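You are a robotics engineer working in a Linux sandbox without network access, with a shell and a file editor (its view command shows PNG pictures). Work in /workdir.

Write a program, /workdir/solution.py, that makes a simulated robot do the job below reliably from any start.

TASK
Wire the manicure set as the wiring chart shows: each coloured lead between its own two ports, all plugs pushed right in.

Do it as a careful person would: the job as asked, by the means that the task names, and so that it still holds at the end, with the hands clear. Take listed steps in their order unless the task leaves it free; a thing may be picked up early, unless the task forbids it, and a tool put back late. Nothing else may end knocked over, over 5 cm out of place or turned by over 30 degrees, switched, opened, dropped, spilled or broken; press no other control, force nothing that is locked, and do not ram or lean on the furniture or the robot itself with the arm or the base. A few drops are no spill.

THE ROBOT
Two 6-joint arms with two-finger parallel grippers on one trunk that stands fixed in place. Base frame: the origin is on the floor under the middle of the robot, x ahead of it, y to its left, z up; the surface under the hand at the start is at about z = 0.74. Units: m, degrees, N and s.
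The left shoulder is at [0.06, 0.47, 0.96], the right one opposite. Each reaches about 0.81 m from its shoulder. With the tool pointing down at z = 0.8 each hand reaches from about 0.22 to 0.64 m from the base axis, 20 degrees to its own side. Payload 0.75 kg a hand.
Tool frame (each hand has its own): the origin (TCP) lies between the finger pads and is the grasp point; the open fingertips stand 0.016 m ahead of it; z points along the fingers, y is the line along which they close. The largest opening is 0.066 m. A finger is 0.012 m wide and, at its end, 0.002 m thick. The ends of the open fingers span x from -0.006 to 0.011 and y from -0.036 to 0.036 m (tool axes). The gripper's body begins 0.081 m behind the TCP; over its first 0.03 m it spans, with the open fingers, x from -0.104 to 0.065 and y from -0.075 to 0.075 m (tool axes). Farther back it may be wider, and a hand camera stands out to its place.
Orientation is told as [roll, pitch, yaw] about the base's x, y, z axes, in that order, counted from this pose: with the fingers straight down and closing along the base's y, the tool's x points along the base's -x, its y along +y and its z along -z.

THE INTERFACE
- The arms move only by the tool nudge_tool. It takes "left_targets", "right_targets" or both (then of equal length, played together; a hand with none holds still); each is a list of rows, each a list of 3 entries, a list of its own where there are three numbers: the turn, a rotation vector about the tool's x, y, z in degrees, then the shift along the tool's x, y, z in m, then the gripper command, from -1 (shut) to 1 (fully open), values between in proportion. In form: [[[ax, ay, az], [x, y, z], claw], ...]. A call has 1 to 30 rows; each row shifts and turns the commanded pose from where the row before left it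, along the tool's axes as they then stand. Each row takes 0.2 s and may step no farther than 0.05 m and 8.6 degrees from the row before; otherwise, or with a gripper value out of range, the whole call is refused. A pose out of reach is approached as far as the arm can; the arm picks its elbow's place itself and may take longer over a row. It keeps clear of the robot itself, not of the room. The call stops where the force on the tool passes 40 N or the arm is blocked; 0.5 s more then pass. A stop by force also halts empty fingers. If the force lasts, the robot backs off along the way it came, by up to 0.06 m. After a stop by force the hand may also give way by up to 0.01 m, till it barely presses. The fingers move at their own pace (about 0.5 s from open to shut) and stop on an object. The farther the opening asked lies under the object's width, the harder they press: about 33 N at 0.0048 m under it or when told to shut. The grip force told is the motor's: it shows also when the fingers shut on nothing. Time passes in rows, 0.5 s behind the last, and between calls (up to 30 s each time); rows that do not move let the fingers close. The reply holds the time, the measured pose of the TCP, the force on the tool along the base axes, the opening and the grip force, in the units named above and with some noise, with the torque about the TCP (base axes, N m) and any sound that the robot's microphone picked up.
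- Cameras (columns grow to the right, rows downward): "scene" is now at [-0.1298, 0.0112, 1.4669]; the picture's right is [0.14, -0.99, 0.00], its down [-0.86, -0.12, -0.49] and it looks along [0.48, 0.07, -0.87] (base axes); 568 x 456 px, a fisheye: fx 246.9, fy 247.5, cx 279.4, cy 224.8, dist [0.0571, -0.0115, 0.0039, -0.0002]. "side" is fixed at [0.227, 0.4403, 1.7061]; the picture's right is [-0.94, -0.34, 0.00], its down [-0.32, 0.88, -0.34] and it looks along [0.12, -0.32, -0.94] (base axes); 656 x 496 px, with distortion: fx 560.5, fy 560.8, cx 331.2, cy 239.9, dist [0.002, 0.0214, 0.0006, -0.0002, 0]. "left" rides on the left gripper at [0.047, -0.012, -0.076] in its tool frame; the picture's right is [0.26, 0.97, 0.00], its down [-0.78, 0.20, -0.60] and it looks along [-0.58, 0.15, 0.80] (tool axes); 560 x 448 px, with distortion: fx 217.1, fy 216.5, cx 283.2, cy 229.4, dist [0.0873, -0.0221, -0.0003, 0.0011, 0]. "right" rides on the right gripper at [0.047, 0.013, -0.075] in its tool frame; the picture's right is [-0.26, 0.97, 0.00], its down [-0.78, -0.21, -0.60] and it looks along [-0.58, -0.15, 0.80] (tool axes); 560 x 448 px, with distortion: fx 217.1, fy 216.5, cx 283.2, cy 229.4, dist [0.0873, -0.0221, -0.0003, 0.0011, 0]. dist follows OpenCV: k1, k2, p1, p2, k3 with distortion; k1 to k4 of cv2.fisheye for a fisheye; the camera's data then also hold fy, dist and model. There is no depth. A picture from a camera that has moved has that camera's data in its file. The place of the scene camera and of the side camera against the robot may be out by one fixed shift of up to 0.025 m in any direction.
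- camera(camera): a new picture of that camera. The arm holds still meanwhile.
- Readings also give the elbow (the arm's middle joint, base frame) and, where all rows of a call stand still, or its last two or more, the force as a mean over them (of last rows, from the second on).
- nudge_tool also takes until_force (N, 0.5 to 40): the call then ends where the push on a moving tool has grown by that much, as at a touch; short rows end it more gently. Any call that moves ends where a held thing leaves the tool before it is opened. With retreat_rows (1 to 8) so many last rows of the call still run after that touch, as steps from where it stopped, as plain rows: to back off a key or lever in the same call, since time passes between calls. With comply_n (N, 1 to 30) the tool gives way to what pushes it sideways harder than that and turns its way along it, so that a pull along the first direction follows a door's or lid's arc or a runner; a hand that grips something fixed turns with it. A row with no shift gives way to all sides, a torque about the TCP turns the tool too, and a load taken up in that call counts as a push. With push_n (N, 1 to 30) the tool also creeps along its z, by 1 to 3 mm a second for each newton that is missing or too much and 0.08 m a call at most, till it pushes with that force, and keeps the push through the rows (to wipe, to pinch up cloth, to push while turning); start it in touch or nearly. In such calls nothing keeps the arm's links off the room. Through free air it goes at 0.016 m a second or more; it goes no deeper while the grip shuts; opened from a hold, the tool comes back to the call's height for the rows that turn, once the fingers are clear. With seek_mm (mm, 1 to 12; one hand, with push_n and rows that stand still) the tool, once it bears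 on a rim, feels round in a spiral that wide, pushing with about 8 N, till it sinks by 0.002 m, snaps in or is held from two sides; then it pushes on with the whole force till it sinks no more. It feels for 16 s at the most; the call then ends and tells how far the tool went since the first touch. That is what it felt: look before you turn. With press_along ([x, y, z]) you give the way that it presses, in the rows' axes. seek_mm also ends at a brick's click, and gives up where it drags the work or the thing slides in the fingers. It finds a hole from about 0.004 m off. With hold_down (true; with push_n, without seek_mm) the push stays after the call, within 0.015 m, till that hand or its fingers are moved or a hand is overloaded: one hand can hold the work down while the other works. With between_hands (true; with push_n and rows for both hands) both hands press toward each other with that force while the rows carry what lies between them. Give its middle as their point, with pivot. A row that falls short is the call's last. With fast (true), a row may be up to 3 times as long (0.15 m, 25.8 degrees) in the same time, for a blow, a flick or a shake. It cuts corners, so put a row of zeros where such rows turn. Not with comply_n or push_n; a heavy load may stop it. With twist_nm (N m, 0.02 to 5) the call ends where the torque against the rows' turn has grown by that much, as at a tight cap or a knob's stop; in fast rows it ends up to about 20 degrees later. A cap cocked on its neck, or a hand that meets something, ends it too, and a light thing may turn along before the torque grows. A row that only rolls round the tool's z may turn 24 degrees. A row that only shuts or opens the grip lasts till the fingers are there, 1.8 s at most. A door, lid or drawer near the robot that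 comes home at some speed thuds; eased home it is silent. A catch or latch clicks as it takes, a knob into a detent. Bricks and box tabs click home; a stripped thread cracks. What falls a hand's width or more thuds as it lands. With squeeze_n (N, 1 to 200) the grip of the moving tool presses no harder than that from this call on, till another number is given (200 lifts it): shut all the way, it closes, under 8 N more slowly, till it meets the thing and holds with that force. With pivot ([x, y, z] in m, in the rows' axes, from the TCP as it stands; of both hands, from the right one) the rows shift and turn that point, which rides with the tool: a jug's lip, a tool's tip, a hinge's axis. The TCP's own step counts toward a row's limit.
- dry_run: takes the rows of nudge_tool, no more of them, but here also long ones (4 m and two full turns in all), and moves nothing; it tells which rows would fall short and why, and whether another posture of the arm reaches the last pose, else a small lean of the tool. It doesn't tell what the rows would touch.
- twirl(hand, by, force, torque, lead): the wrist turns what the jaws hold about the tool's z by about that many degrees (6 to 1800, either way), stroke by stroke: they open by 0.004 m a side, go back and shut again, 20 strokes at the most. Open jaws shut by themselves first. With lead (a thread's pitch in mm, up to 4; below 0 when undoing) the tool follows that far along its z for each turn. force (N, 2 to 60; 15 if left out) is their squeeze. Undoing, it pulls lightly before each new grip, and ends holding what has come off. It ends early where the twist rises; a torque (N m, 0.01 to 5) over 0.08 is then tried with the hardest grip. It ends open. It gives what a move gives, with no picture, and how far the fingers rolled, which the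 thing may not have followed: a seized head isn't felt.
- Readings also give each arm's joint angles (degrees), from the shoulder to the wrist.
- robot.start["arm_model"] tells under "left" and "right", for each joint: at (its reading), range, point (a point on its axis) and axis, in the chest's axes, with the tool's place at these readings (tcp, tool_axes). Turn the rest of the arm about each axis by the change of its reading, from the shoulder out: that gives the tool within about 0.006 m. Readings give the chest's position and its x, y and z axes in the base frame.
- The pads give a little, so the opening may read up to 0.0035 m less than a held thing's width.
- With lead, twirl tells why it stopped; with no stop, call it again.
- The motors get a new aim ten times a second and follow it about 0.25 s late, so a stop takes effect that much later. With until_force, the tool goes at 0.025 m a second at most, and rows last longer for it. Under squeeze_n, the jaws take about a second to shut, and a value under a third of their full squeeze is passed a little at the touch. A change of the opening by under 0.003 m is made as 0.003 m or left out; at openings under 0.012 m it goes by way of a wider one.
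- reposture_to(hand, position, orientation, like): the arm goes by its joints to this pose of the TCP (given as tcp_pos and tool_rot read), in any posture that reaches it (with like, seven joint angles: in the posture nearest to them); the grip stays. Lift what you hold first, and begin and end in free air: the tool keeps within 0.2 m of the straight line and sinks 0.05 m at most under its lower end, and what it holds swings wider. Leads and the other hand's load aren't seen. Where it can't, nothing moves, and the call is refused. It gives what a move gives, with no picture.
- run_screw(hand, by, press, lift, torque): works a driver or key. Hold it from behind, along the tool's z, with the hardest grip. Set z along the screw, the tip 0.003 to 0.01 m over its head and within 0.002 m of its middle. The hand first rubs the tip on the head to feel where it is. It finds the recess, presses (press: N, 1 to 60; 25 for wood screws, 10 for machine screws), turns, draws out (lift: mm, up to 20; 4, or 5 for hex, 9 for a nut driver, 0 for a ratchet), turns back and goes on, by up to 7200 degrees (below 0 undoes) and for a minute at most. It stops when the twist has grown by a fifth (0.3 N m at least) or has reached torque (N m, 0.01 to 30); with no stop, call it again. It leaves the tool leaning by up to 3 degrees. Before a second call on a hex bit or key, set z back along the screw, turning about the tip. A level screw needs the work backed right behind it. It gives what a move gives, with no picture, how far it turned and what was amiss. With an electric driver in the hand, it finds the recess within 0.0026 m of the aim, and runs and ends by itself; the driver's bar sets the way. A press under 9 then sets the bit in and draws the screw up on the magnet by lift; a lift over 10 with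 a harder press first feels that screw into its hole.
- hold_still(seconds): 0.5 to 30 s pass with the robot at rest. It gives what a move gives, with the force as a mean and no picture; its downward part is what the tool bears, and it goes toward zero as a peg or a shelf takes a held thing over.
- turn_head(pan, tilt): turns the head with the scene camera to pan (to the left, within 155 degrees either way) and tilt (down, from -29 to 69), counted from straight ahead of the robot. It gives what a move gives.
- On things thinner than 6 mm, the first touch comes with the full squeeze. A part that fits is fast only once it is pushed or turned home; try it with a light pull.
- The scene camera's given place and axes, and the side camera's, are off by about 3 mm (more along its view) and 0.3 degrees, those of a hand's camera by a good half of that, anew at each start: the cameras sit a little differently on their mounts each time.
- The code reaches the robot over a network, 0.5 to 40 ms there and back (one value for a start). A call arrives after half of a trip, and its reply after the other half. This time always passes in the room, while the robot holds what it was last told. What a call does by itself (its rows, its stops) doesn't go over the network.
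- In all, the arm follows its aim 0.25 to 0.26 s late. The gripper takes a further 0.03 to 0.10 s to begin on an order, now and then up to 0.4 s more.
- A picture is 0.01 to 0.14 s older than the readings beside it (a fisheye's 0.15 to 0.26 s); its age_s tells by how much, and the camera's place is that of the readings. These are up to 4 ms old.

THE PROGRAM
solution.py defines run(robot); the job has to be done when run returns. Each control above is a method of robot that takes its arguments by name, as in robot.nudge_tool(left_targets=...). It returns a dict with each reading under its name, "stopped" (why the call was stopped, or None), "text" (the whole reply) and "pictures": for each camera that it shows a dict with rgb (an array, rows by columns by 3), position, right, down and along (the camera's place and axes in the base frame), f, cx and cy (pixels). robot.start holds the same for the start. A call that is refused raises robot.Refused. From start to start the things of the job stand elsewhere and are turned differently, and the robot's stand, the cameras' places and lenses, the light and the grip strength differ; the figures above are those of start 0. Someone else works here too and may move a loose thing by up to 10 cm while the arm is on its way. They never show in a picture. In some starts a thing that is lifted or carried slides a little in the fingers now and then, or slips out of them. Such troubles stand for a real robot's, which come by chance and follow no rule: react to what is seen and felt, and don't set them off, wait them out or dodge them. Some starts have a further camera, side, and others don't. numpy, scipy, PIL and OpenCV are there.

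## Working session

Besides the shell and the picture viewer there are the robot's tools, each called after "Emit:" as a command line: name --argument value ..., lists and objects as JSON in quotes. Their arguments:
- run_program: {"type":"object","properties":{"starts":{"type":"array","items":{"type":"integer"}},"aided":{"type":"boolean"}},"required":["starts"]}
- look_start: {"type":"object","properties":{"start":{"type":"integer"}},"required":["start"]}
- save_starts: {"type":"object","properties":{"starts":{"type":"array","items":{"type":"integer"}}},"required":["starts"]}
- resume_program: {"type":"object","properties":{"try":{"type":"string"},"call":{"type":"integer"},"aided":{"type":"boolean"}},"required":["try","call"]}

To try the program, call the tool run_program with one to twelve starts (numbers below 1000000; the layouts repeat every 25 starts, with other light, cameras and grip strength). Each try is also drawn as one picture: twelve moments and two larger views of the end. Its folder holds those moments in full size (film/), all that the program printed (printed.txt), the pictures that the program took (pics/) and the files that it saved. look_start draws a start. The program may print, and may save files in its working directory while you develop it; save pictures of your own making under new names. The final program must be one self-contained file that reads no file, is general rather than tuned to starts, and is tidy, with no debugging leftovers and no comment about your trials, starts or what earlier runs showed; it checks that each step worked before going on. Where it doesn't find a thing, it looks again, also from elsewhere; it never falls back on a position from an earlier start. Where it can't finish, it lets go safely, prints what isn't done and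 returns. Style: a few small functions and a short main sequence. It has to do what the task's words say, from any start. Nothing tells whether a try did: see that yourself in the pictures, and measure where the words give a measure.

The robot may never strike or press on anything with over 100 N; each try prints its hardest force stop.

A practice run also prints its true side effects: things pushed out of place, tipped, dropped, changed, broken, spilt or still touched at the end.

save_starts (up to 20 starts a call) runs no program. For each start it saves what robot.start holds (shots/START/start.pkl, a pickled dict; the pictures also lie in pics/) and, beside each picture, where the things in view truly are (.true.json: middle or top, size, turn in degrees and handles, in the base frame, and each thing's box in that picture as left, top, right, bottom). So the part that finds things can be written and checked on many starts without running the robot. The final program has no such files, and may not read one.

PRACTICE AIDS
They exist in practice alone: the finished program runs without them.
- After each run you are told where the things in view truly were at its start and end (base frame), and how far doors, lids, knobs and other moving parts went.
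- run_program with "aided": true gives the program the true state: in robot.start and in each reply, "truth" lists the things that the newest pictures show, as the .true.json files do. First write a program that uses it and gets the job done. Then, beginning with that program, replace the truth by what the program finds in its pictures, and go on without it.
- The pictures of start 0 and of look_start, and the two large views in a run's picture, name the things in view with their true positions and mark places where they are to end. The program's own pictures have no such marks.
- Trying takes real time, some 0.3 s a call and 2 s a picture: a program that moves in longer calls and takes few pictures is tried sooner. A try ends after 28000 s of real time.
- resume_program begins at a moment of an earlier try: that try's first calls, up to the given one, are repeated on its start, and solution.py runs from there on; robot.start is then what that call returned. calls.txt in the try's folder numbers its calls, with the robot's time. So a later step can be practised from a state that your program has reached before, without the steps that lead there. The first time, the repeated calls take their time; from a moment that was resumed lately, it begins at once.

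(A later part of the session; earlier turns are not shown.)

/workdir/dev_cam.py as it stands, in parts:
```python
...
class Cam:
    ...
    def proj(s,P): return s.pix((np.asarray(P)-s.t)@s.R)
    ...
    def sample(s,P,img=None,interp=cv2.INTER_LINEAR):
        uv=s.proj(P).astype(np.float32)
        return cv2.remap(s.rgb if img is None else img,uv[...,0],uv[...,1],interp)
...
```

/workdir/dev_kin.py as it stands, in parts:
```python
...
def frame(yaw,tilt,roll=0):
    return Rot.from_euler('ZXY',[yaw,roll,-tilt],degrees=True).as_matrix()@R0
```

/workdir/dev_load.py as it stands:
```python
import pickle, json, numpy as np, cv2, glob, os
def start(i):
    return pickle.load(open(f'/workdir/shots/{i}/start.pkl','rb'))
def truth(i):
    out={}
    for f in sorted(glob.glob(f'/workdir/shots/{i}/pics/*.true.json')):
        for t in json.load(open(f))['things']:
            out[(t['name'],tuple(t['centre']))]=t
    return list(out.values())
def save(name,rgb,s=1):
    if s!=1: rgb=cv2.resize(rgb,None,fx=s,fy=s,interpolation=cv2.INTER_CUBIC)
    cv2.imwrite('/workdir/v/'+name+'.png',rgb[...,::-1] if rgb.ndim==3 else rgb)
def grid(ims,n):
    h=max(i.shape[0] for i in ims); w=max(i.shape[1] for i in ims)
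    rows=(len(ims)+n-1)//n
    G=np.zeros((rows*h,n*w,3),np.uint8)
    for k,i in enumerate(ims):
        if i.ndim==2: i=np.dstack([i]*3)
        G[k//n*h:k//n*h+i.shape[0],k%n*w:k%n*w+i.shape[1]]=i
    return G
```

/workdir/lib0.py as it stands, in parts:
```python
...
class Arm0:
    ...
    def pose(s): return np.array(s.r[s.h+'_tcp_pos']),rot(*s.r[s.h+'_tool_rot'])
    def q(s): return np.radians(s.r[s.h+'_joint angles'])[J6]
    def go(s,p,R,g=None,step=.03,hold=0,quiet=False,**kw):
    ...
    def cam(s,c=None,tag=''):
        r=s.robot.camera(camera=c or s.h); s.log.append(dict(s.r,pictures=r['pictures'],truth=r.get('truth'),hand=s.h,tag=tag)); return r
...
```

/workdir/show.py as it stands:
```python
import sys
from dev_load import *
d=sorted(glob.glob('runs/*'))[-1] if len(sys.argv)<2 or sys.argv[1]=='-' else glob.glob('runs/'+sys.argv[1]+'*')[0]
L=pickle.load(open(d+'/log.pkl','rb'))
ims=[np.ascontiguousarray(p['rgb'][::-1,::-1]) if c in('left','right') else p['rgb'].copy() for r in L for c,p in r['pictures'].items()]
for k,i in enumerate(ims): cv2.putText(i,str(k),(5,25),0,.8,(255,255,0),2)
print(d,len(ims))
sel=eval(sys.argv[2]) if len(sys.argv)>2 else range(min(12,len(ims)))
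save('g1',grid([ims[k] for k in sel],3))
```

View /workdir/v/g1.png

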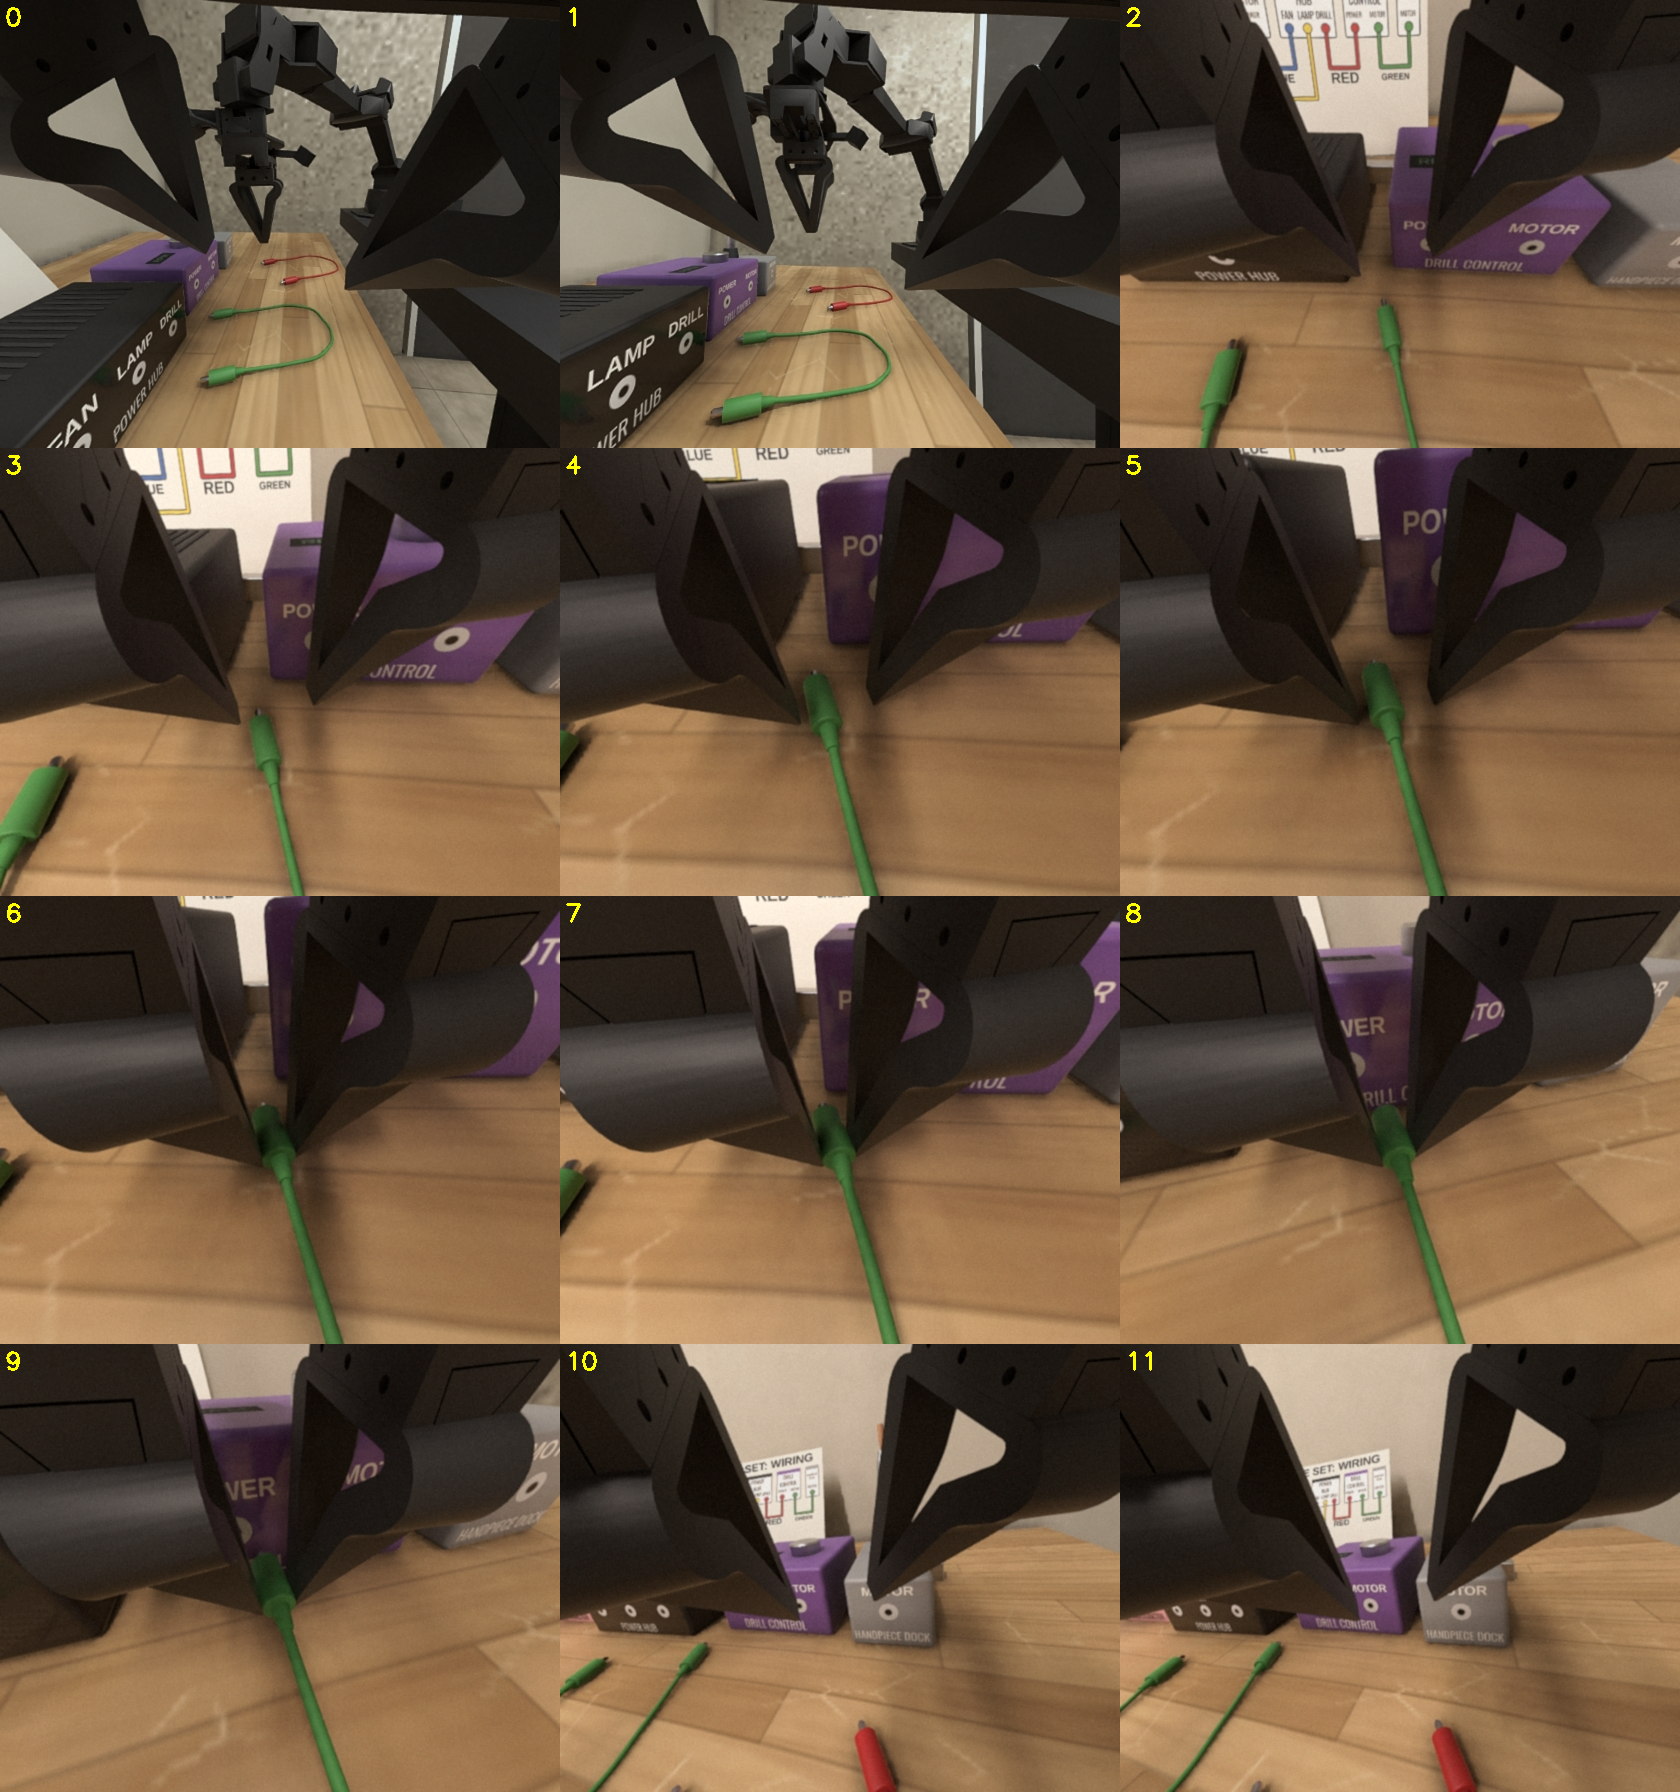

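```bash
cd /workdir; cat > t1.py <<'E'
from dev_load import *
from dev_cam import *
ims=[]
import itertools
for i in range(25):
    s=start(i);T=truth(i)
    for c in('left','right'):
        C=Cam(s['pictures'][c])
        for t in T:
            if 'plug' in t['name']:
                P=np.array(t['centre']);uv=C.proj(P);d=np.linalg.norm(P-C.t)
                if 150<uv[0]<420 and 30<uv[1]<200 and d<.3:
                    a=np.radians(t['yaw']+90);f=np.array([np.cos(a),np.sin(a),0]);u=np.array([-f[1],f[0],0])
                    U,V=np.meshgrid(np.arange(-.06,.05,.0002),np.arange(.025,-.025,-.0002))
                    ims.append((d,C.sample(P+U[...,None]*f+V[...,None]*u,interp=cv2.INTER_CUBIC)))
L=pickle.load(open('/workdir/runs/005_start9/log.pkl','rb'))
Ps=[p for r in L for p in r['pictures'].values()]
out=[]
for k,P,yaw in((1,(.443,.043,.747),18),(2,(.474,-.062,.747),18),(2,(.443,.043,.747),18),(3,(.474,-.062,.747),18),(0,(.443,.043,.747),18)):
    C=Cam(Ps[k]);a=np.radians(yaw);f=np.array([np.cos(a),np.sin(a),0]);u=np.array([-f[1],f[0],0])
    U,V=np.meshgrid(np.arange(-.06,.05,.0002),np.arange(.025,-.025,-.0002))
    out.append(C.sample(P+U[...,None]*f+V[...,None]*u,interp=cv2.INTER_CUBIC))
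ims.sort(key=lambda x:x[0]);print([round(x[0],2) for x in ims])
out+=[x[1] for x in ims[:7]]
for o in out:
    for x in range(0,550,25): cv2.line(o,(x,0),(x,14 if x%50==0 else 6),(255,255,255))
save('g1',grid(out,3))
print([t for t in truth(9) if 'plug' in t['name']])
E
python t1.py
```

```text
[]
[{'name': 'yellow plug', 'centre': [0.385, 0.457, 0.747], 'size': [0.014, 0.014, 0.048], 'yaw': -87.0, 'tilt': 90, 'foot_top_z': [0.738, 0.756]}, {'name': 'yellow plug', 'centre': [0.4, 0.122, 0.747], 'size': [0.014, 0.014, 0.048], 'yaw': -88.0, 'tilt': 90, 'foot_top_z': [0.738, 0.756], 'box': [319, 207, 335, 222]}, {'name': 'blue plug', 'centre': [0.436, 0.325, 0.747], 'size': [0.014, 0.014, 0.048], 'yaw': -118.0, 'tilt': 90, 'foot_top_z': [0.74, 0.754], 'box': [276, 136, 293, 144]}, {'name': 'blue plug', 'centre': [0.371, 0.201, 0.747], 'size': [0.014, 0.014, 0.048], 'yaw': -118.0, 'tilt': 90, 'foot_top_z': [0.74, 0.754], 'box': [284, 193, 305, 201]}, {'name': 'green plug', 'centre': [0.441, 0.042, 0.747], 'size': [0.014, 0.014, 0.048], 'yaw': -72.0, 'tilt': 90, 'foot_top_z': [0.74, 0.754]}, {'name': 'green plug', 'centre': [0.474, -0.062, 0.747], 'size': [0.014, 0.014, 0.048], 'yaw': -72.0, 'tilt': 90, 'foot_top_z': [0.74, 0.754], 'box': [408, 247, 413, 259]}, {'name': 'red plug', 'centre': [0.367, -0.176, 0.747], 'size': [0.014, 0.014, 0.048], 'yaw': -60.0, 'tilt': 90, 'foot_top_z': [0.74, 0.754]}, {'name': 'red plug', 'centre': [0.421, -0.272, 0.747], 'size': [0.014, 0.014, 0.048], 'yaw': -60.0, 'tilt': 90, 'foot_top_z': [0.74, 0.754], 'box': [450, 334, 460, 355]}]
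```

View /workdir/v/g1.png

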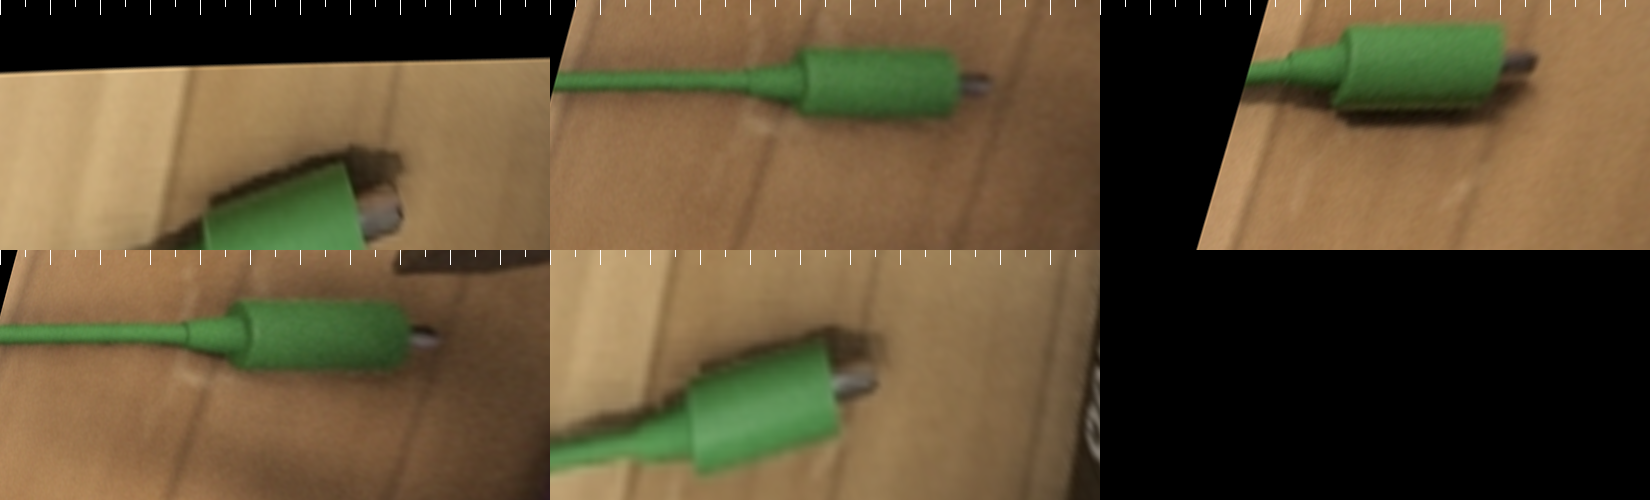

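```bash
cd /workdir; python -c "
from dev_load import *
for t in truth(9):
    if 'plug' not in t['name']: print(t)
"; cat > exp.py <<'E'
def run(robot):
    LOG=[]
    R=Arm0(robot,'right',LOG)
    T=15;x,y,yaw=.474,-.062,18
    Rg=frame(yaw,T); d=np.array([np.cos(np.radians(yaw)),np.sin(np.radians(yaw)),0])
    P=np.array([x,y,.747])-.004*d-.008*Rg[:,2]
    R.go(P+[0,0,.12],Rg,g=0,quiet=True)
    tr=R.cam()['truth']
    dev=[t for t in tr if t['name']=='drill control'][0];print(dev)
    R.go(P+[0,0,.02],Rg,quiet=True);R.go(P+[0,0,-.006],Rg,step=.01)
    R.go(R.p,R.R,g=-1,hold=3)
    R.go(P+[-.02,0,.05],Rg,quiet=True)
    a=np.radians(dev['yaw']+90);f=np.array([np.cos(a),np.sin(a),0]);u=np.array([f[1],-f[0],0])
    port=np.array([*dev['centre'][:2],.776])-.075*f+.04*u
    M=frame(dev['yaw']+90,T,15)
    def look(tag):
        tr=R.cam(tag=tag)['truth']
        ps=[t for t in tr if t['name']=='green plug']
        t=min(ps,key=lambda t:np.linalg.norm(np.array(t['centre'])-R.pose()[0]))
        dv=[t for t in tr if t['name']=='drill control']
        e=np.array(t['centre'])+.024*f-port
        e=np.array([e@f,e@u,e[2]])
        r=R.r
        print(tag,'tip',(e*1e3).round(1),t['yaw'],t['tilt'],t['foot_top_z'],'dev',dv and (dv[0]['centre'],dv[0]['yaw']),'read',r['right_tcp_pos'],r['right_tool_rot'],r['right_contact_force'],r['right_opening'],r['stopped'])
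        return e
    Q=port-.028*f-.008*M[:,2]
    R.go(Q-.05*f,M,quiet=True)
    for k in range(8):
        R.go(R.p+.004*f,M,quiet=True)
        e=look('a%d'%k)
        R.p0=R.p.copy()
        if k>0: 
            c=-.7*(e[1]*u+e[2]*np.array([0,0,1.]))
            R.go(R.p+c+.002*f,M,quiet=True)
    look('pre')
    r=robot.nudge_tool(right_targets=[[[0,0,0],[0,0,0],-1]]*3,push_n=20,seek_mm=5,press_along=(M.T@f).tolist())
    R.r=r;print(r['text']);look('seek')
    r=robot.nudge_tool(right_targets=[[[0,0,0],[0,0,0],0]]*4)
    R.r=r;print(r['text']);look('open')
    R.go(R.p+[-.03,0,.06],M);look('up')
    pickle.dump(LOG,open('log.pkl','wb'))
E
cat dev_kin.py lib0.py exp.py > solution.py
```

```text
{'name': 'yellow lead', 'centre': [0.263, 0.284, 0.733], 'corners': [[0.378, 0.121, 0.747], [0.363, 0.456, 0.747], [0.237, 0.434, 0.743], [0.244, 0.138, 0.745]], 'top_z': 0.747, 'box': [184, 121, 321, 255]}
{'name': 'blue lead', 'centre': [0.324, 0.305, 0.743], 'corners': [[0.417, 0.335, 0.747], [0.319, 0.363, 0.742], [0.273, 0.271, 0.742], [0.351, 0.211, 0.747]], 'top_z': 0.747, 'box': [229, 143, 284, 205]}
{'name': 'green lead', 'centre': [0.363, -0.04, 0.743], 'corners': [[0.453, -0.069, 0.747], [0.42, 0.036, 0.747], [0.31, -0.017, 0.742], [0.333, -0.09, 0.742]], 'top_z': 0.747, 'box': [336, 238, 363, 307]}
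{'name': 'red lead', 'centre': [0.308, -0.273, 0.743], 'corners': [[0.402, -0.283, 0.747], [0.348, -0.187, 0.747], [0.253, -0.252, 0.742], [0.298, -0.329, 0.742]], 'top_z': 0.747, 'box': [419, 354, 452, 408]}
{'name': 'drill control', 'centre': [0.605, -0.135, 0.79], 'size': [0.15, 0.15, 0.101], 'yaw': -90.0, 'tilt': 0, 'foot_top_z': [0.74, 0.841], 'box': [429, 187, 531, 288]}
{'name': 'power hub', 'centre': [0.586, 0.073, 0.783], 'size': [0.19, 0.15, 0.086], 'yaw': -89.0, 'tilt': 0, 'foot_top_z': [0.74, 0.826], 'box': [352, 117, 462, 228]}
{'name': 'dust extractor', 'centre': [0.605, 0.275, 0.784], 'size': [0.17, 0.15, 0.087], 'yaw': -90.0, 'tilt': 0, 'foot_top_z': [0.74, 0.827], 'box': [306, 52, 403, 157]}
{'name': 'handpiece dock', 'centre': [0.598, -0.27, 0.848], 'size': [0.08, 0.15, 0.215], 'yaw': -87.0, 'tilt': 0, 'foot_top_z': [0.74, 0.955], 'box': [477, 248, 561, 326]}
```

Emit:
run_program --starts '[9]' --aided true

```text
start 9: the program ran to its end; ended at 27 s after 37 calls; force stops 1, the hardest at 40 N; side effects: none; picture: runs/008_start9/film.png
truly, at the start (base frame, m): yellow lead middle [0.263, 0.284, 0.733]; yellow plug middle [0.385, 0.457, 0.747], turned -87.0 degrees; yellow plug middle [0.4, 0.122, 0.747], turned -88.0 degrees; blue lead middle [0.324, 0.305, 0.743]; blue plug middle [0.436, 0.325, 0.747], turned -118.0 degrees; blue plug middle [0.371, 0.201, 0.747], turned -118.0 degrees; green lead middle [0.363, -0.04, 0.743]; green plug middle [0.441, 0.042, 0.747], turned -72.0 degrees; green plug middle [0.474, -0.062, 0.747], turned -72.0 degrees; red lead middle [0.308, -0.273, 0.743]; red plug middle [0.367, -0.176, 0.747], turned -60.0 degrees; red plug middle [0.421, -0.272, 0.747], turned -60.0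 degrees; drill control middle [0.605, -0.135, 0.79], turned -90.0 degrees; power hub middle [0.586, 0.073, 0.783], turned -89.0 degrees; dust extractor middle [0.605, 0.275, 0.784], turned -90.0 degrees; handpiece dock middle [0.598, -0.27, 0.848], turned -87.0 degrees
truly, at the end (base frame, m): yellow lead middle [0.263, 0.284, 0.733]; yellow plug middle [0.385, 0.457, 0.747], turned -87.0 degrees; yellow plug middle [0.4, 0.122, 0.747], turned -88.0 degrees; blue lead middle [0.324, 0.305, 0.743]; blue plug middle [0.436, 0.325, 0.747], turned -118.0 degrees; blue plug middle [0.371, 0.201, 0.747], turned -118.0 degrees; green lead middle [0.39, -0.097, 0.743]; green plug middle [0.44, 0.037, 0.747], turned -45.0 degrees; green plug middle [0.507, -0.174, 0.747], turned -98.0 degrees; red lead middle [0.308, -0.273, 0.743]; red plug middle [0.367, -0.176, 0.747], turned -60.0 degrees; red plug middle [0.421, -0.272, 0.747], turned -60.0 degrees; drill control middle [0.606, -0.135, 0.791], turned -90.0 degrees; handpiece dock middle [0.598, -0.27, 0.848], turned -87.0 degrees; power hub middle [0.586, 0.073, 0.783], turned -89.0 degrees; dust extractor middle [0.605, 0.275, 0.784], turned -90.0 degrees
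ght_tcp_pos: [0.5051, -0.1727, 0.7817]
right_tool_rot: [14.4, -11.1, -2.6]
right_contact_force: [12.7, 7.4, -2.8]
right_mean force: [-24.55, -10.45, 2.98]
right_wrist_torque: [-0.16, 0.38, 0.02]
right_opening: 0.0126
right_gripper_force: 30.2
right_joint angles: [31.6, 39.6, 0.0, 87.6, 9.9, 36.0, 25.6]
right_elbow: [0.2618, -0.346, 1.153]
right joints allow a turn about the tool's z of: [150.0, -200.0]
the right tool went since the first touch: [0.0024, -0.0004, -0.0049]
chest position: [-0.0, -0.0002, 0.9599]
chest axes: [[1.0, 0.0, 0.0], [0.0, 1.0, 0.0], [0.0, 0.0, 1.0]]
head pan, tilt: [9.6, 42.2]
stops so far: 1, the hardest at 40 N
stopped in row 3 (right hand): the force on the tool passed its limit at 40 N (the readings are from after the stop); the commanded pose is now the measured one
seek tip [ 0. -1. -6.] -91.0 93 [0.761, 0.779] dev ([0.606, -0.135, 0.791], -90.0) read [0.5051, -0.1727, 0.7817] [14.4, -11.1, -2.6] [12.7, 7.4, -2.8] 0.0126 stopped in row 3 (right hand): the force on the tool passed its limit at 40 N (the readings are from after the stop); the commanded pose is now the measured one
t: 25.9
left_tcp_pos: [0.3367, 0.2488, 1.0339]
left_tool_rot: [0.4, 0.5, 0.0]
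left_contact_force: [-0.5, 0.3, 0.2]
left_mean force: [0.1, 0.32, -1.06]
left_wrist_torque: [-0.15, -0.23, 0.02]
left_opening: 0.0659
left_gripper_force: 0.1
left_joint angles: [38.6, -0.3, 0.0, 95.4, 0.0, 85.6, 38.6]
left_elbow: [0.1049, 0.4339, 1.26]
right_tcp_pos: [0.5043, -0.1721, 0.7815]
right_tool_rot: [14.6, -11.0, -2.6]
right_contact_force: [2.6, 2.1, -3.3]
right_mean force: [5.46, 3.89, -3.1]
right_wrist_torque: [0.05, -0.35, -0.01]
right_opening: 0.0328
right_gripper_force: 0.1
right_joint angles: [31.6, 39.6, 0.0, 87.7, 10.3, 35.9, 25.3]
right_elbow: [0.2618, -0.346, 1.153]
right joints allow a turn about the tool's z of: [150.0, -200.0]
chest position: [-0.0001, -0.0002, 0.9599]
chest axes: [[1.0, 0.0, 0.0], [0.0, 1.0, 0.0], [0.0, 0.0, 1.0]]
head pan, tilt: [9.6, 42.2]
stops so far: 1, the hardest at 40 N
open tip [  1.  -1. -29.] -98.0 90 [0.74, 0.754] dev ([0.606, -0.135, 0.791], -90.0) read [0.5043, -0.1721, 0.7815] [14.6, -11.0, -2.6] [2.6, 2.1, -3.3] 0.0328 None
right cmd [ 0.4659 -0.1763  0.8442] [ 15.5 -14.5  -4. ] got [0.4808, -0.1732, 0.8379] [14.4, -11.0, -2.8] [15.1, 9.1, -5.0] 0.0 None 27.0 []
up tip [  1.  -1. -29.] -98.0 90 [0.74, 0.754] dev ([0.606, -0.135, 0.791], -90.0) read [0.4808, -0.1732, 0.8379] [14.4, -11.0, -2.8] [15.1, 9.1, -5.0] 0.0 None
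```

```bash
cd /workdir; head -30 runs/008_start9/printed.txt | cut -c1-260; python show.py - "[0,1,4,7,8,9,10,11,12]"
```

```text
{'name': 'drill control', 'centre': [0.605, -0.135, 0.79], 'size': [0.15, 0.15, 0.101], 'yaw': -90.0, 'tilt': 0, 'foot_top_z': [0.74, 0.841]}
right cmd [ 0.4682 -0.0639  0.7487] [  0. -15.  18.] got [0.469, -0.0599, 0.7594] [0.4, -15.6, 18.1] [-1.8, -0.1, 8.9] 0.0328 None 4.4 []
right cmd [ 0.4682 -0.0639  0.7487] [  0. -15.  18.] got [0.4685, -0.0577, 0.7595] [0.7, -15.8, 18.0] [-4.7, -3.2, 7.4] 0.0126 None 5.9 []
a0 tip [-53.   5. -14.] -90.0 88 [0.753, 0.771] dev ([0.605, -0.135, 0.79], -90.0) read [0.4483, -0.1782, 0.7749] [15.0, -13.3, -3.7] [-6.8, -4.3, -6.5] 0.0126 None
a1 tip [-49.   4. -11.] -90.0 88 [0.756, 0.774] dev ([0.605, -0.135, 0.79], -90.0) read [0.4526, -0.1778, 0.7778] [15.2, -13.6, -3.7] [-8.7, -4.8, -3.1] 0.0126 None
a2 tip [-43.   1.  -3.] -90.0 88 [0.764, 0.782] dev ([0.605, -0.135, 0.79], -90.0) read [0.4587, -0.1742, 0.7851] [15.3, -13.5, -3.7] [-7.6, -3.9, -3.7] 0.0126 None
a3 tip [-34.  -1.   4.] -90.0 89 [0.771, 0.789] dev ([0.605, -0.135, 0.79], -90.0) read [0.4671, -0.1726, 0.7925] [15.7, -14.0, -3.9] [-11.4, -5.9, 0.0] 0.0126 None
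a4 tip [-27.  -1.   6.] -90.0 89 [0.774, 0.791] dev ([0.605, -0.135, 0.79], -90.0) read [0.4744, -0.1724, 0.795] [16.0, -14.5, -3.9] [-15.4, -8.7, 2.4] 0.0126 None
a5 tip [-22.  -2.   2.] -90.0 89 [0.769, 0.787] dev ([0.605, -0.135, 0.79], -90.0) read [0.48, -0.1722, 0.7906] [16.0, -14.5, -3.9] [-14.3, -8.9, 1.8] 0.0126 None
a6 tip [-16.  -0.   1.] -90.0 89 [0.768, 0.785] dev ([0.605, -0.135, 0.79], -90.0) read [0.4853, -0.1742, 0.7895] [16.0, -14.4, -3.9] [-15.2, -8.0, 3.6] 0.0126 None
a7 tip [-10.  -0.   0.] -90.0 89 [0.768, 0.785] dev ([0.605, -0.135, 0.79], -90.0) read [0.492, -0.174, 0.7887] [16.0, -14.4, -4.0] [-15.1, -9.1, 2.9] 0.0126 None
pre tip [-7. -0.  1.] -90.0 89 [0.768, 0.785] dev ([0.605, -0.135, 0.79], -90.0) read [0.4941, -0.1745, 0.7895] [16.0, -14.4, -4.0] [-15.5, -8.2, 2.2] 0.0126 None
t: 24.4
left_tcp_pos: [0.3368, 0.2488, 1.0339]
left_tool_rot: [0.4, 0.5, 0.0]
left_contact_force: [0.4, -0.1, -1.4]
left_mean force: [-0.86, 1.39, -0.3]
left_wrist_torque: [-0.18, -0.25, 0.02]
left_opening: 0.0659
left_gripper_force: 0.1
left_joint angles: [38.6, -0.3, 0.0, 95.4, 0.0, 85.6, 38.6]
left_elbow: [0.1049, 0.4339, 1.26]
right_tcp_pos: [0.5051, -0.1727, 0.7817]
right_tool_rot: [14.4, -11.1, -2.6]
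right_contact_force: [12.7, 7.4, -2.8]
right_mean force: [-24.55, -10.45, 2.98]
right_wrist_torque: [-0.16, 0.38, 0.02]
right_opening: 0.0126
right_gripper_force: 30.2
right_joint angles: [31.6, 39.6, 0.0, 87.6, 9.9, 36.0, 25.6]
runs/008_start9 13
```

View /workdir/v/g1.png

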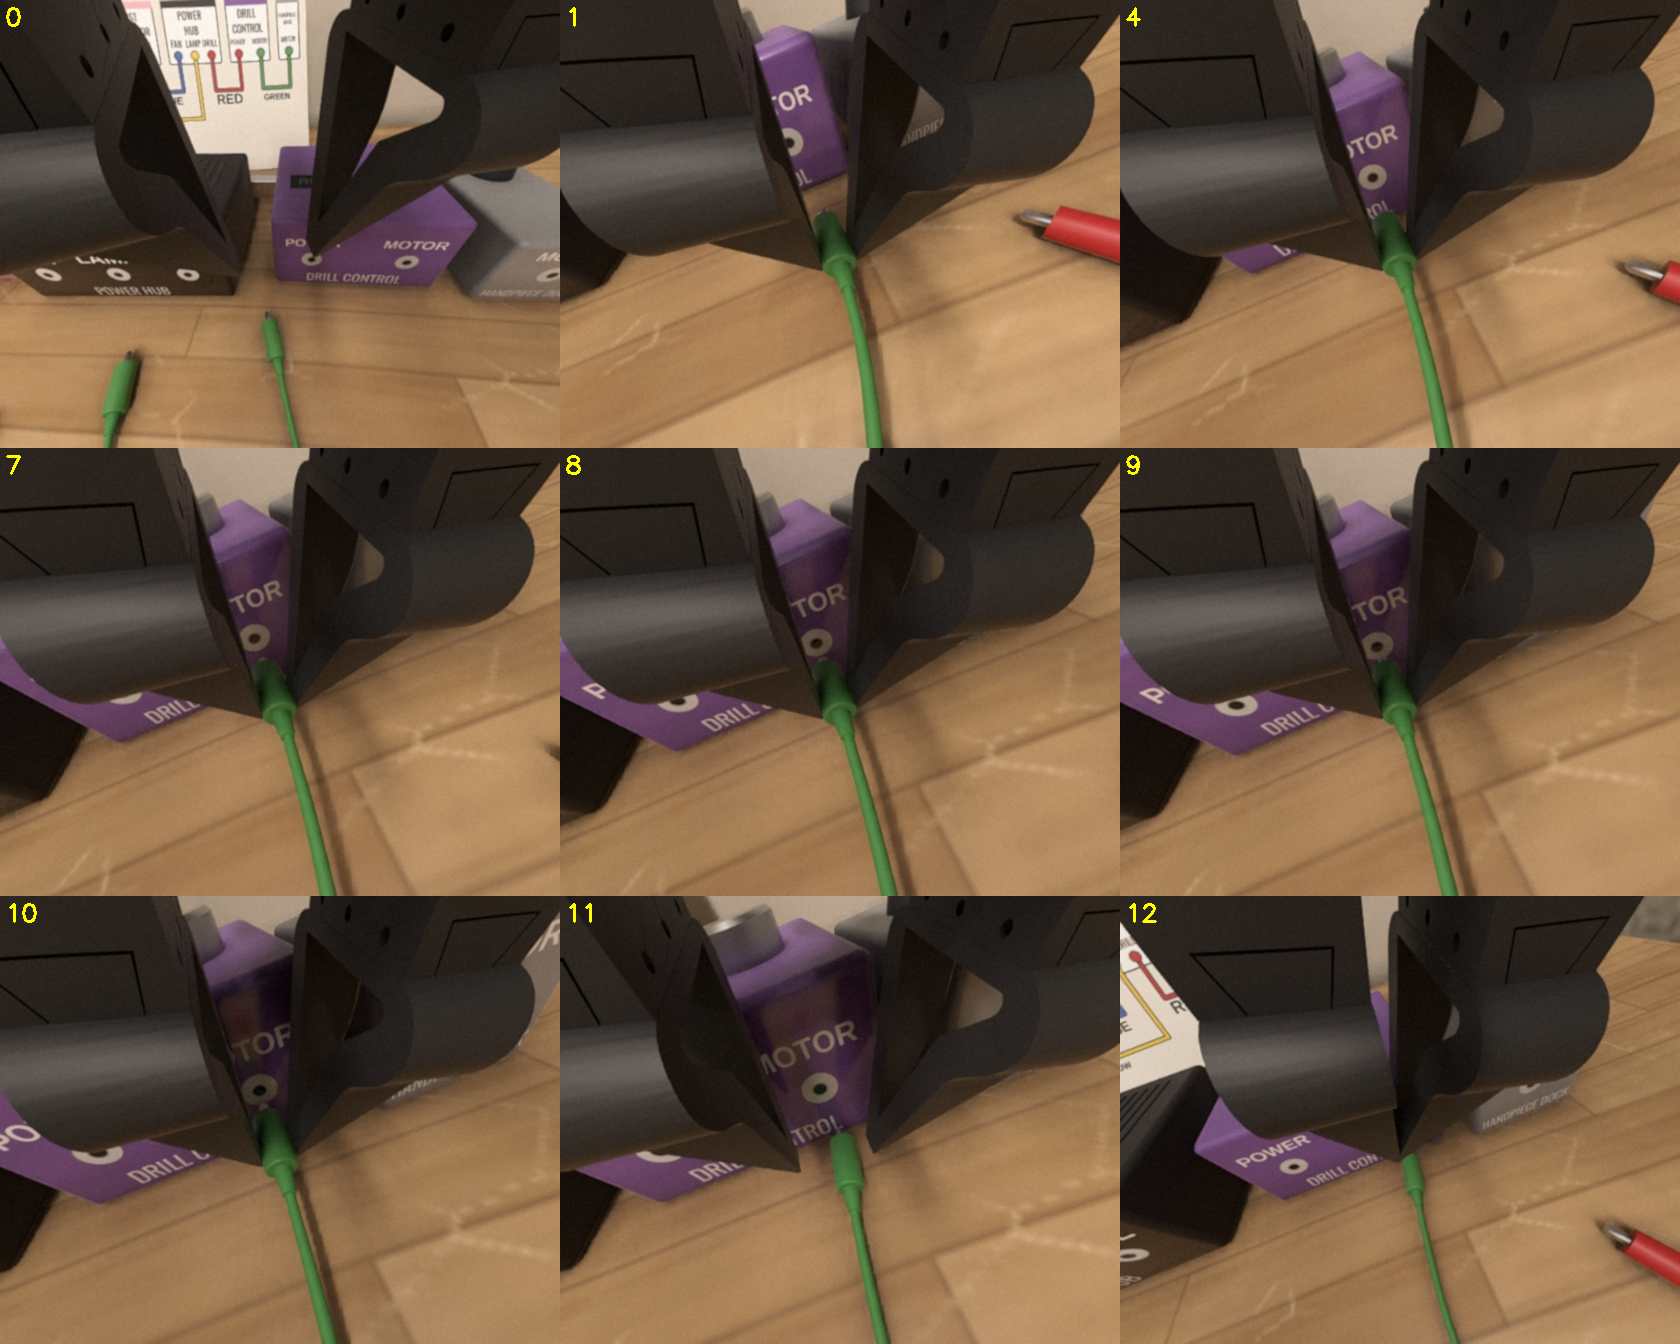

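```bash
cd /workdir; python - <<'E'
s=open('exp.py').read()
i=s.index("    look('pre')")
s=s[:i]+'''    look('pre')
    for k in range(16):
        R.go(R.p+.002*f,M,quiet=True)
        e=look('b%d'%k)
        if 'sound' in R.r['text'] or 'click' in R.r['text']: print([l for l in R.r['text'].split('\\n') if 'sound' in l or 'click' in l], [k for k in R.r if not k.startswith(('left','right'))])
        if R.r['stopped']: break
    R.go(R.p-.01*f,M,quiet=True);look('back')
    R.go(R.p,M,g=0,hold=2,quiet=True);look('open')
    R.go(R.p+[-.03,0,.06],M);look('up')
    pickle.dump(LOG,open('log.pkl','wb'))
'''
s=s.replace("print(tag,'tip'","print(tag,np.degrees(R.qc-R.q()).round(1),'tip'").replace(",t['foot_top_z']","")
open('exp.py','w').write(s)
E
cat dev_kin.py lib0.py exp.py > solution.py
```

```text
(no output)
```

Emit:
run_program --starts '[9]' --aided true

```text
start 9: the program ran to its end; ended at 34 s after 69 calls; force stops 0; side effects: none; picture: runs/009_start9/film.png
truly, at the start (base frame, m): yellow lead middle [0.263, 0.284, 0.733]; yellow plug middle [0.385, 0.457, 0.747], turned -87.0 degrees; yellow plug middle [0.4, 0.122, 0.747], turned -88.0 degrees; blue lead middle [0.324, 0.305, 0.743]; blue plug middle [0.436, 0.325, 0.747], turned -118.0 degrees; blue plug middle [0.371, 0.201, 0.747], turned -118.0 degrees; green lead middle [0.363, -0.04, 0.743]; green plug middle [0.441, 0.042, 0.747], turned -72.0 degrees; green plug middle [0.474, -0.062, 0.747], turned -72.0 degrees; red lead middle [0.308, -0.273, 0.743]; red plug middle [0.367, -0.176, 0.747], turned -60.0 degrees; red plug middle [0.421, -0.272, 0.747], turned -60.0 degrees; drill control middle [0.605, -0.135, 0.79], turned -90.0 degrees; power hub middle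 [0.586, 0.073, 0.783], turned -89.0 degrees; dust extractor middle [0.605, 0.275, 0.784], turned -90.0 degrees; handpiece dock middle [0.598, -0.27, 0.848], turned -87.0 degrees
truly, at the end (base frame, m): yellow lead middle [0.263, 0.284, 0.733]; yellow plug middle [0.385, 0.457, 0.747], turned -87.0 degrees; yellow plug middle [0.4, 0.122, 0.747], turned -88.0 degrees; blue lead middle [0.324, 0.305, 0.743]; blue plug middle [0.436, 0.325, 0.747], turned -118.0 degrees; blue plug middle [0.371, 0.201, 0.747], turned -118.0 degrees; green lead middle [0.389, -0.096, 0.743]; green plug middle [0.44, 0.037, 0.747], turned -46.0 degrees; green plug middle [0.507, -0.172, 0.747], turned -97.0 degrees; red lead middle [0.308, -0.273, 0.743]; red plug middle [0.367, -0.177, 0.747], turned -61.0 degrees; red plug middle [0.421, -0.272, 0.747], turned -60.0 degrees; drill control middle [0.606, -0.135, 0.791], turned -90.0 degrees; handpiece dock middle [0.598, -0.27, 0.848], turned -87.0 degrees; power hub middle [0.586, 0.073, 0.783], turned -89.0 degrees; dust extractor middle [0.605, 0.275, 0.784], turned -90.0 degrees
.7 -0.8 -0.5 -0.7 -0.3] tip [ 0. -2. -2.] -90.0 89 dev ([0.605, -0.135, 0.79], -90.0) read [0.5015, -0.1725, 0.7872] [15.6, -13.5, -3.9] [-24.0, -11.7, 6.3] 0.0126 None
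b7 [-0.8  0.7 -0.8 -0.6 -0.9 -0.4] tip [ 1. -2. -3.] -90.0 90 dev ([0.605, -0.135, 0.79], -90.0) read [0.502, -0.1719, 0.7856] [15.5, -13.2, -3.8] [-26.2, -12.6, 4.9] 0.0126 None
b8 [-0.9  0.7 -1.  -0.6 -0.9 -0.4] tip [ 1. -2. -3.] -91.0 91 dev ([0.605, -0.135, 0.79], -90.0) read [0.5022, -0.1716, 0.785] [15.4, -13.0, -3.8] [-27.6, -12.9, 5.0] 0.0126 None
b9 [-1.   0.5 -1.  -0.6 -1.1 -0.5] tip [ 1. -3. -4.] -91.0 94 dev ([0.605, -0.135, 0.79], -90.0) read [0.5028, -0.1711, 0.7833] [15.2, -12.7, -3.7] [-30.0, -12.4, 4.2] 0.0126 None
b10 [-1.1  0.3 -0.9 -0.7 -1.2 -0.6] tip [ 1. -3. -6.] -91.0 98 dev ([0.605, -0.135, 0.79], -90.0) read [0.5033, -0.1705, 0.7816] [15.1, -12.4, -3.5] [-30.3, -13.0, 5.5] 0.0126 None
b11 [-1.3  0.3 -1.1 -0.7 -1.2 -0.6] tip [ 1. -4. -7.] -91.0 100 dev ([0.605, -0.135, 0.79], -90.0) read [0.5039, -0.1701, 0.7801] [15.0, -12.3, -3.4] [-31.7, -13.1, 4.8] 0.0126 None
b12 [-1.3  0.2 -1.1 -0.8 -1.3 -0.4] tip [ 2. -4. -8.] -91.0 103 dev ([0.606, -0.135, 0.791], -90.0) read [0.5052, -0.17, 0.779] [14.9, -12.1, -3.2] [-29.4, -11.9, 3.3] 0.0126 None
b13 [-1.3  0.2 -1.5 -1.  -1.  -0.1] tip [ 2. -4. -8.] -90.0 104 dev ([0.606, -0.135, 0.791], -90.0) read [0.5056, -0.1699, 0.7783] [14.9, -12.1, -3.0] [-33.3, -13.9, 1.9] 0.0126 None
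b14 [-1.4 -0.  -1.4 -1.  -1.  -0.2] tip [  3.  -4. -10.] -90.0 109 dev ([0.606, -0.135, 0.791], -90.0) read [0.5066, -0.1693, 0.7762] [14.8, -11.9, -3.0] [-33.1, -12.5, 2.2] 0.0126 None
b15 [-1.6  0.1 -1.7 -1.  -1.  -0.1] tip [  3.  -5. -11.] -89.0 110 dev ([0.606, -0.135, 0.791], -90.0) read [0.5074, -0.1691, 0.7757] [14.8, -11.8, -2.8] [-34.4, -12.8, 1.9] 0.0126 None
back [-0.9 -1.3  0.4 -1.1 -0.9  0.5] tip [  3.  -5. -12.] -88.0 115 dev ([0.606, -0.135, 0.791], -90.0) read [0.5078, -0.1692, 0.7738] [15.1, -12.6, -3.0] [10.5, 12.7, -3.7] 0.0126 None
open [-0.1 -1.2  0.2 -1.  -0.2  0.5] tip [  1.  -3. -29.] -97.0 90 dev ([0.606, -0.135, 0.791], -90.0) read [0.513, -0.1752, 0.7742] [15.3, -13.1, -3.8] [14.8, 8.5, -6.3] 0.0325 None
right cmd [ 0.4879 -0.1763  0.8449] [ 15.5 -14.5  -4. ] got [0.4893, -0.1746, 0.8346] [15.6, -13.7, -4.2] [14.7, 8.7, -5.8] 0.0325 None 33.8 []
up [ 0.  -1.6  0.8 -0.9  0.4  0.5] tip [  1.  -3. -29.] -97.0 90 dev ([0.606, -0.135, 0.791], -90.0) read [0.4893, -0.1746, 0.8346] [15.6, -13.7, -4.2] [14.7, 8.7, -5.8] 0.0325 None
```

```bash
cd /workdir; sed -n 4,24p runs/009_start9/printed.txt | cut -c1-260
```

```text
a0 [-0.2 -1.  -0.  -0.4 -0.2  0. ] tip [-52.   4. -14.] -90.0 88 dev ([0.605, -0.135, 0.79], -90.0) read [0.4492, -0.1775, 0.7748] [15.0, -13.4, -3.9] [-0.3, 0.3, -7.1] 0.0126 None
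a1 [-0.2 -0.5 -0.4 -0.4 -0.1 -0.1] tip [-49.   4. -12.] -90.0 88 dev ([0.605, -0.135, 0.79], -90.0) read [0.4523, -0.1775, 0.7768] [15.1, -13.5, -3.9] [-7.5, -4.0, -3.8] 0.0126 None
a2 [-0.2 -0.7 -0.4 -0.6 -0.1  0.1] tip [-43.   1.  -5.] -90.0 88 dev ([0.605, -0.135, 0.79], -90.0) read [0.4583, -0.1749, 0.784] [15.1, -13.3, -4.0] [-7.4, -4.0, -4.1] 0.0126 None
a3 [-0.3 -0.3 -0.2 -0.5 -0.2 -0.2] tip [-35.  -1.   2.] -90.0 89 dev ([0.605, -0.135, 0.79], -90.0) read [0.4659, -0.1724, 0.7914] [15.4, -13.6, -4.1] [-10.1, -5.7, -3.7] 0.0126 None
a4 [-0.2  0.5 -0.3 -0.3 -0.1 -0.1] tip [-27.  -1.   7.] -90.0 89 dev ([0.605, -0.135, 0.79], -90.0) read [0.4736, -0.1731, 0.7962] [15.7, -14.3, -4.1] [-13.2, -8.3, 1.4] 0.0126 None
a5 [-0.3  0.7 -0.3 -0.3 -0.1 -0.2] tip [-21.  -1.   4.] -90.0 89 dev ([0.605, -0.135, 0.79], -90.0) read [0.4799, -0.1727, 0.7934] [15.9, -14.4, -4.1] [-15.2, -8.6, 2.5] 0.0126 None
a6 [-0.3  0.7 -0.3 -0.4 -0.2 -0.2] tip [-16.  -1.   2.] -90.0 89 dev ([0.605, -0.135, 0.79], -90.0) read [0.4854, -0.1731, 0.7905] [15.9, -14.4, -4.1] [-15.1, -8.5, 2.7] 0.0126 None
a7 [-0.2  0.6 -0.3 -0.4 -0.1  0. ] tip [-9. -0.  0.] -90.0 89 dev ([0.605, -0.135, 0.79], -90.0) read [0.492, -0.1744, 0.789] [15.9, -14.4, -4.1] [-15.0, -8.6, 2.1] 0.0126 None
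pre [-0.3  0.7 -0.3 -0.4 -0.2 -0.1] tip [-7. -0.  1.] -90.0 89 dev ([0.605, -0.135, 0.79], -90.0) read [0.4938, -0.1736, 0.7896] [16.0, -14.4, -4.2] [-15.6, -9.4, 3.5] 0.0126 None
b0 [-0.2  0.7 -0.3 -0.4 -0.3 -0.2] tip [-5. -0.  1.] -90.0 89 dev ([0.605, -0.135, 0.79], -90.0) read [0.496, -0.1739, 0.7902] [16.0, -14.4, -4.2] [-15.6, -8.0, 2.2] 0.0126 None
b1 [-0.3  0.6 -0.3 -0.4 -0.2 -0.2] tip [-3. -0.  1.] -90.0 89 dev ([0.605, -0.135, 0.79], -90.0) read [0.4977, -0.174, 0.7895] [15.9, -14.4, -4.2] [-16.7, -8.2, 2.1] 0.0126 None
b2 [-0.3  0.7 -0.3 -0.3 -0.3 -0.3] tip [-1. -1.  1.] -90.0 89 dev ([0.605, -0.135, 0.79], -90.0) read [0.4996, -0.1734, 0.7896] [15.9, -14.3, -4.2] [-15.4, -7.8, 3.1] 0.0126 None
b3 [-0.3  0.7 -0.4 -0.4 -0.3 -0.2] tip [ 0. -0.  1.] -90.0 89 dev ([0.605, -0.135, 0.79], -90.0) read [0.5014, -0.1735, 0.7897] [15.9, -14.3, -4.2] [-16.5, -8.2, 2.7] 0.0126 None
b4 [-0.4  0.7 -0.4 -0.5 -0.5 -0.3] tip [ 0. -1.  0.] -90.0 89 dev ([0.605, -0.135, 0.79], -90.0) read [0.5014, -0.173, 0.7886] [15.8, -13.9, -4.1] [-20.8, -10.3, 3.4] 0.0126 None
b5 [-0.5  0.6 -0.5 -0.6 -0.7 -0.3] tip [ 0. -2. -1.] -90.0 89 dev ([0.605, -0.135, 0.79], -90.0) read [0.5013, -0.1727, 0.7877] [15.7, -13.7, -4.0] [-22.6, -10.5, 4.2] 0.0126 None
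b6 [-0.6  0.7 -0.8 -0.5 -0.7 -0.3] tip [ 0. -2. -2.] -90.0 89 dev ([0.605, -0.135, 0.79], -90.0) read [0.5015, -0.1725, 0.7872] [15.6, -13.5, -3.9] [-24.0, -11.7, 6.3] 0.0126 None
b7 [-0.8  0.7 -0.8 -0.6 -0.9 -0.4] tip [ 1. -2. -3.] -90.0 90 dev ([0.605, -0.135, 0.79], -90.0) read [0.502, -0.1719, 0.7856] [15.5, -13.2, -3.8] [-26.2, -12.6, 4.9] 0.0126 None
b8 [-0.9  0.7 -1.  -0.6 -0.9 -0.4] tip [ 1. -2. -3.] -91.0 91 dev ([0.605, -0.135, 0.79], -90.0) read [0.5022, -0.1716, 0.785] [15.4, -13.0, -3.8] [-27.6, -12.9, 5.0] 0.0126 None
b9 [-1.   0.5 -1.  -0.6 -1.1 -0.5] tip [ 1. -3. -4.] -91.0 94 dev ([0.605, -0.135, 0.79], -90.0) read [0.5028, -0.1711, 0.7833] [15.2, -12.7, -3.7] [-30.0, -12.4, 4.2] 0.0126 None
b10 [-1.1  0.3 -0.9 -0.7 -1.2 -0.6] tip [ 1. -3. -6.] -91.0 98 dev ([0.605, -0.135, 0.79], -90.0) read [0.5033, -0.1705, 0.7816] [15.1, -12.4, -3.5] [-30.3, -13.0, 5.5] 0.0126 None
b11 [-1.3  0.3 -1.1 -0.7 -1.2 -0.6] tip [ 1. -4. -7.] -91.0 100 dev ([0.605, -0.135, 0.79], -90.0) read [0.5039, -0.1701, 0.7801] [15.0, -12.3, -3.4] [-31.7, -13.1, 4.8] 0.0126 None
```

```bash
cd /workdir; cat > zoom.py <<'E'
import sys
from dev_load import *
d=sorted(glob.glob('runs/*'))[-1] if sys.argv[1]=='-' else glob.glob('runs/'+sys.argv[1]+'*')[0]
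L=pickle.load(open(d+'/log.pkl','rb'))
ims=[(np.ascontiguousarray(p['rgb'][::-1,::-1]),r.get('tag','')) for r in L for c,p in r['pictures'].items()]
out=[]
for k in eval(sys.argv[2]):
    im=cv2.resize(ims[k][0][140:290,225:325],None,fx=4,fy=4,interpolation=cv2.INTER_CUBIC)
    im=np.uint8(255*(im/255.)**.7)
    cv2.putText(im,str(k)+' '+str(ims[k][1]),(5,25),0,.8,(255,255,0),2);out.append(im)
save('g1',grid(out,4))
E
python zoom.py - "[10,12,13,14,15,16,18,20]"
```

```text
(no output)
```

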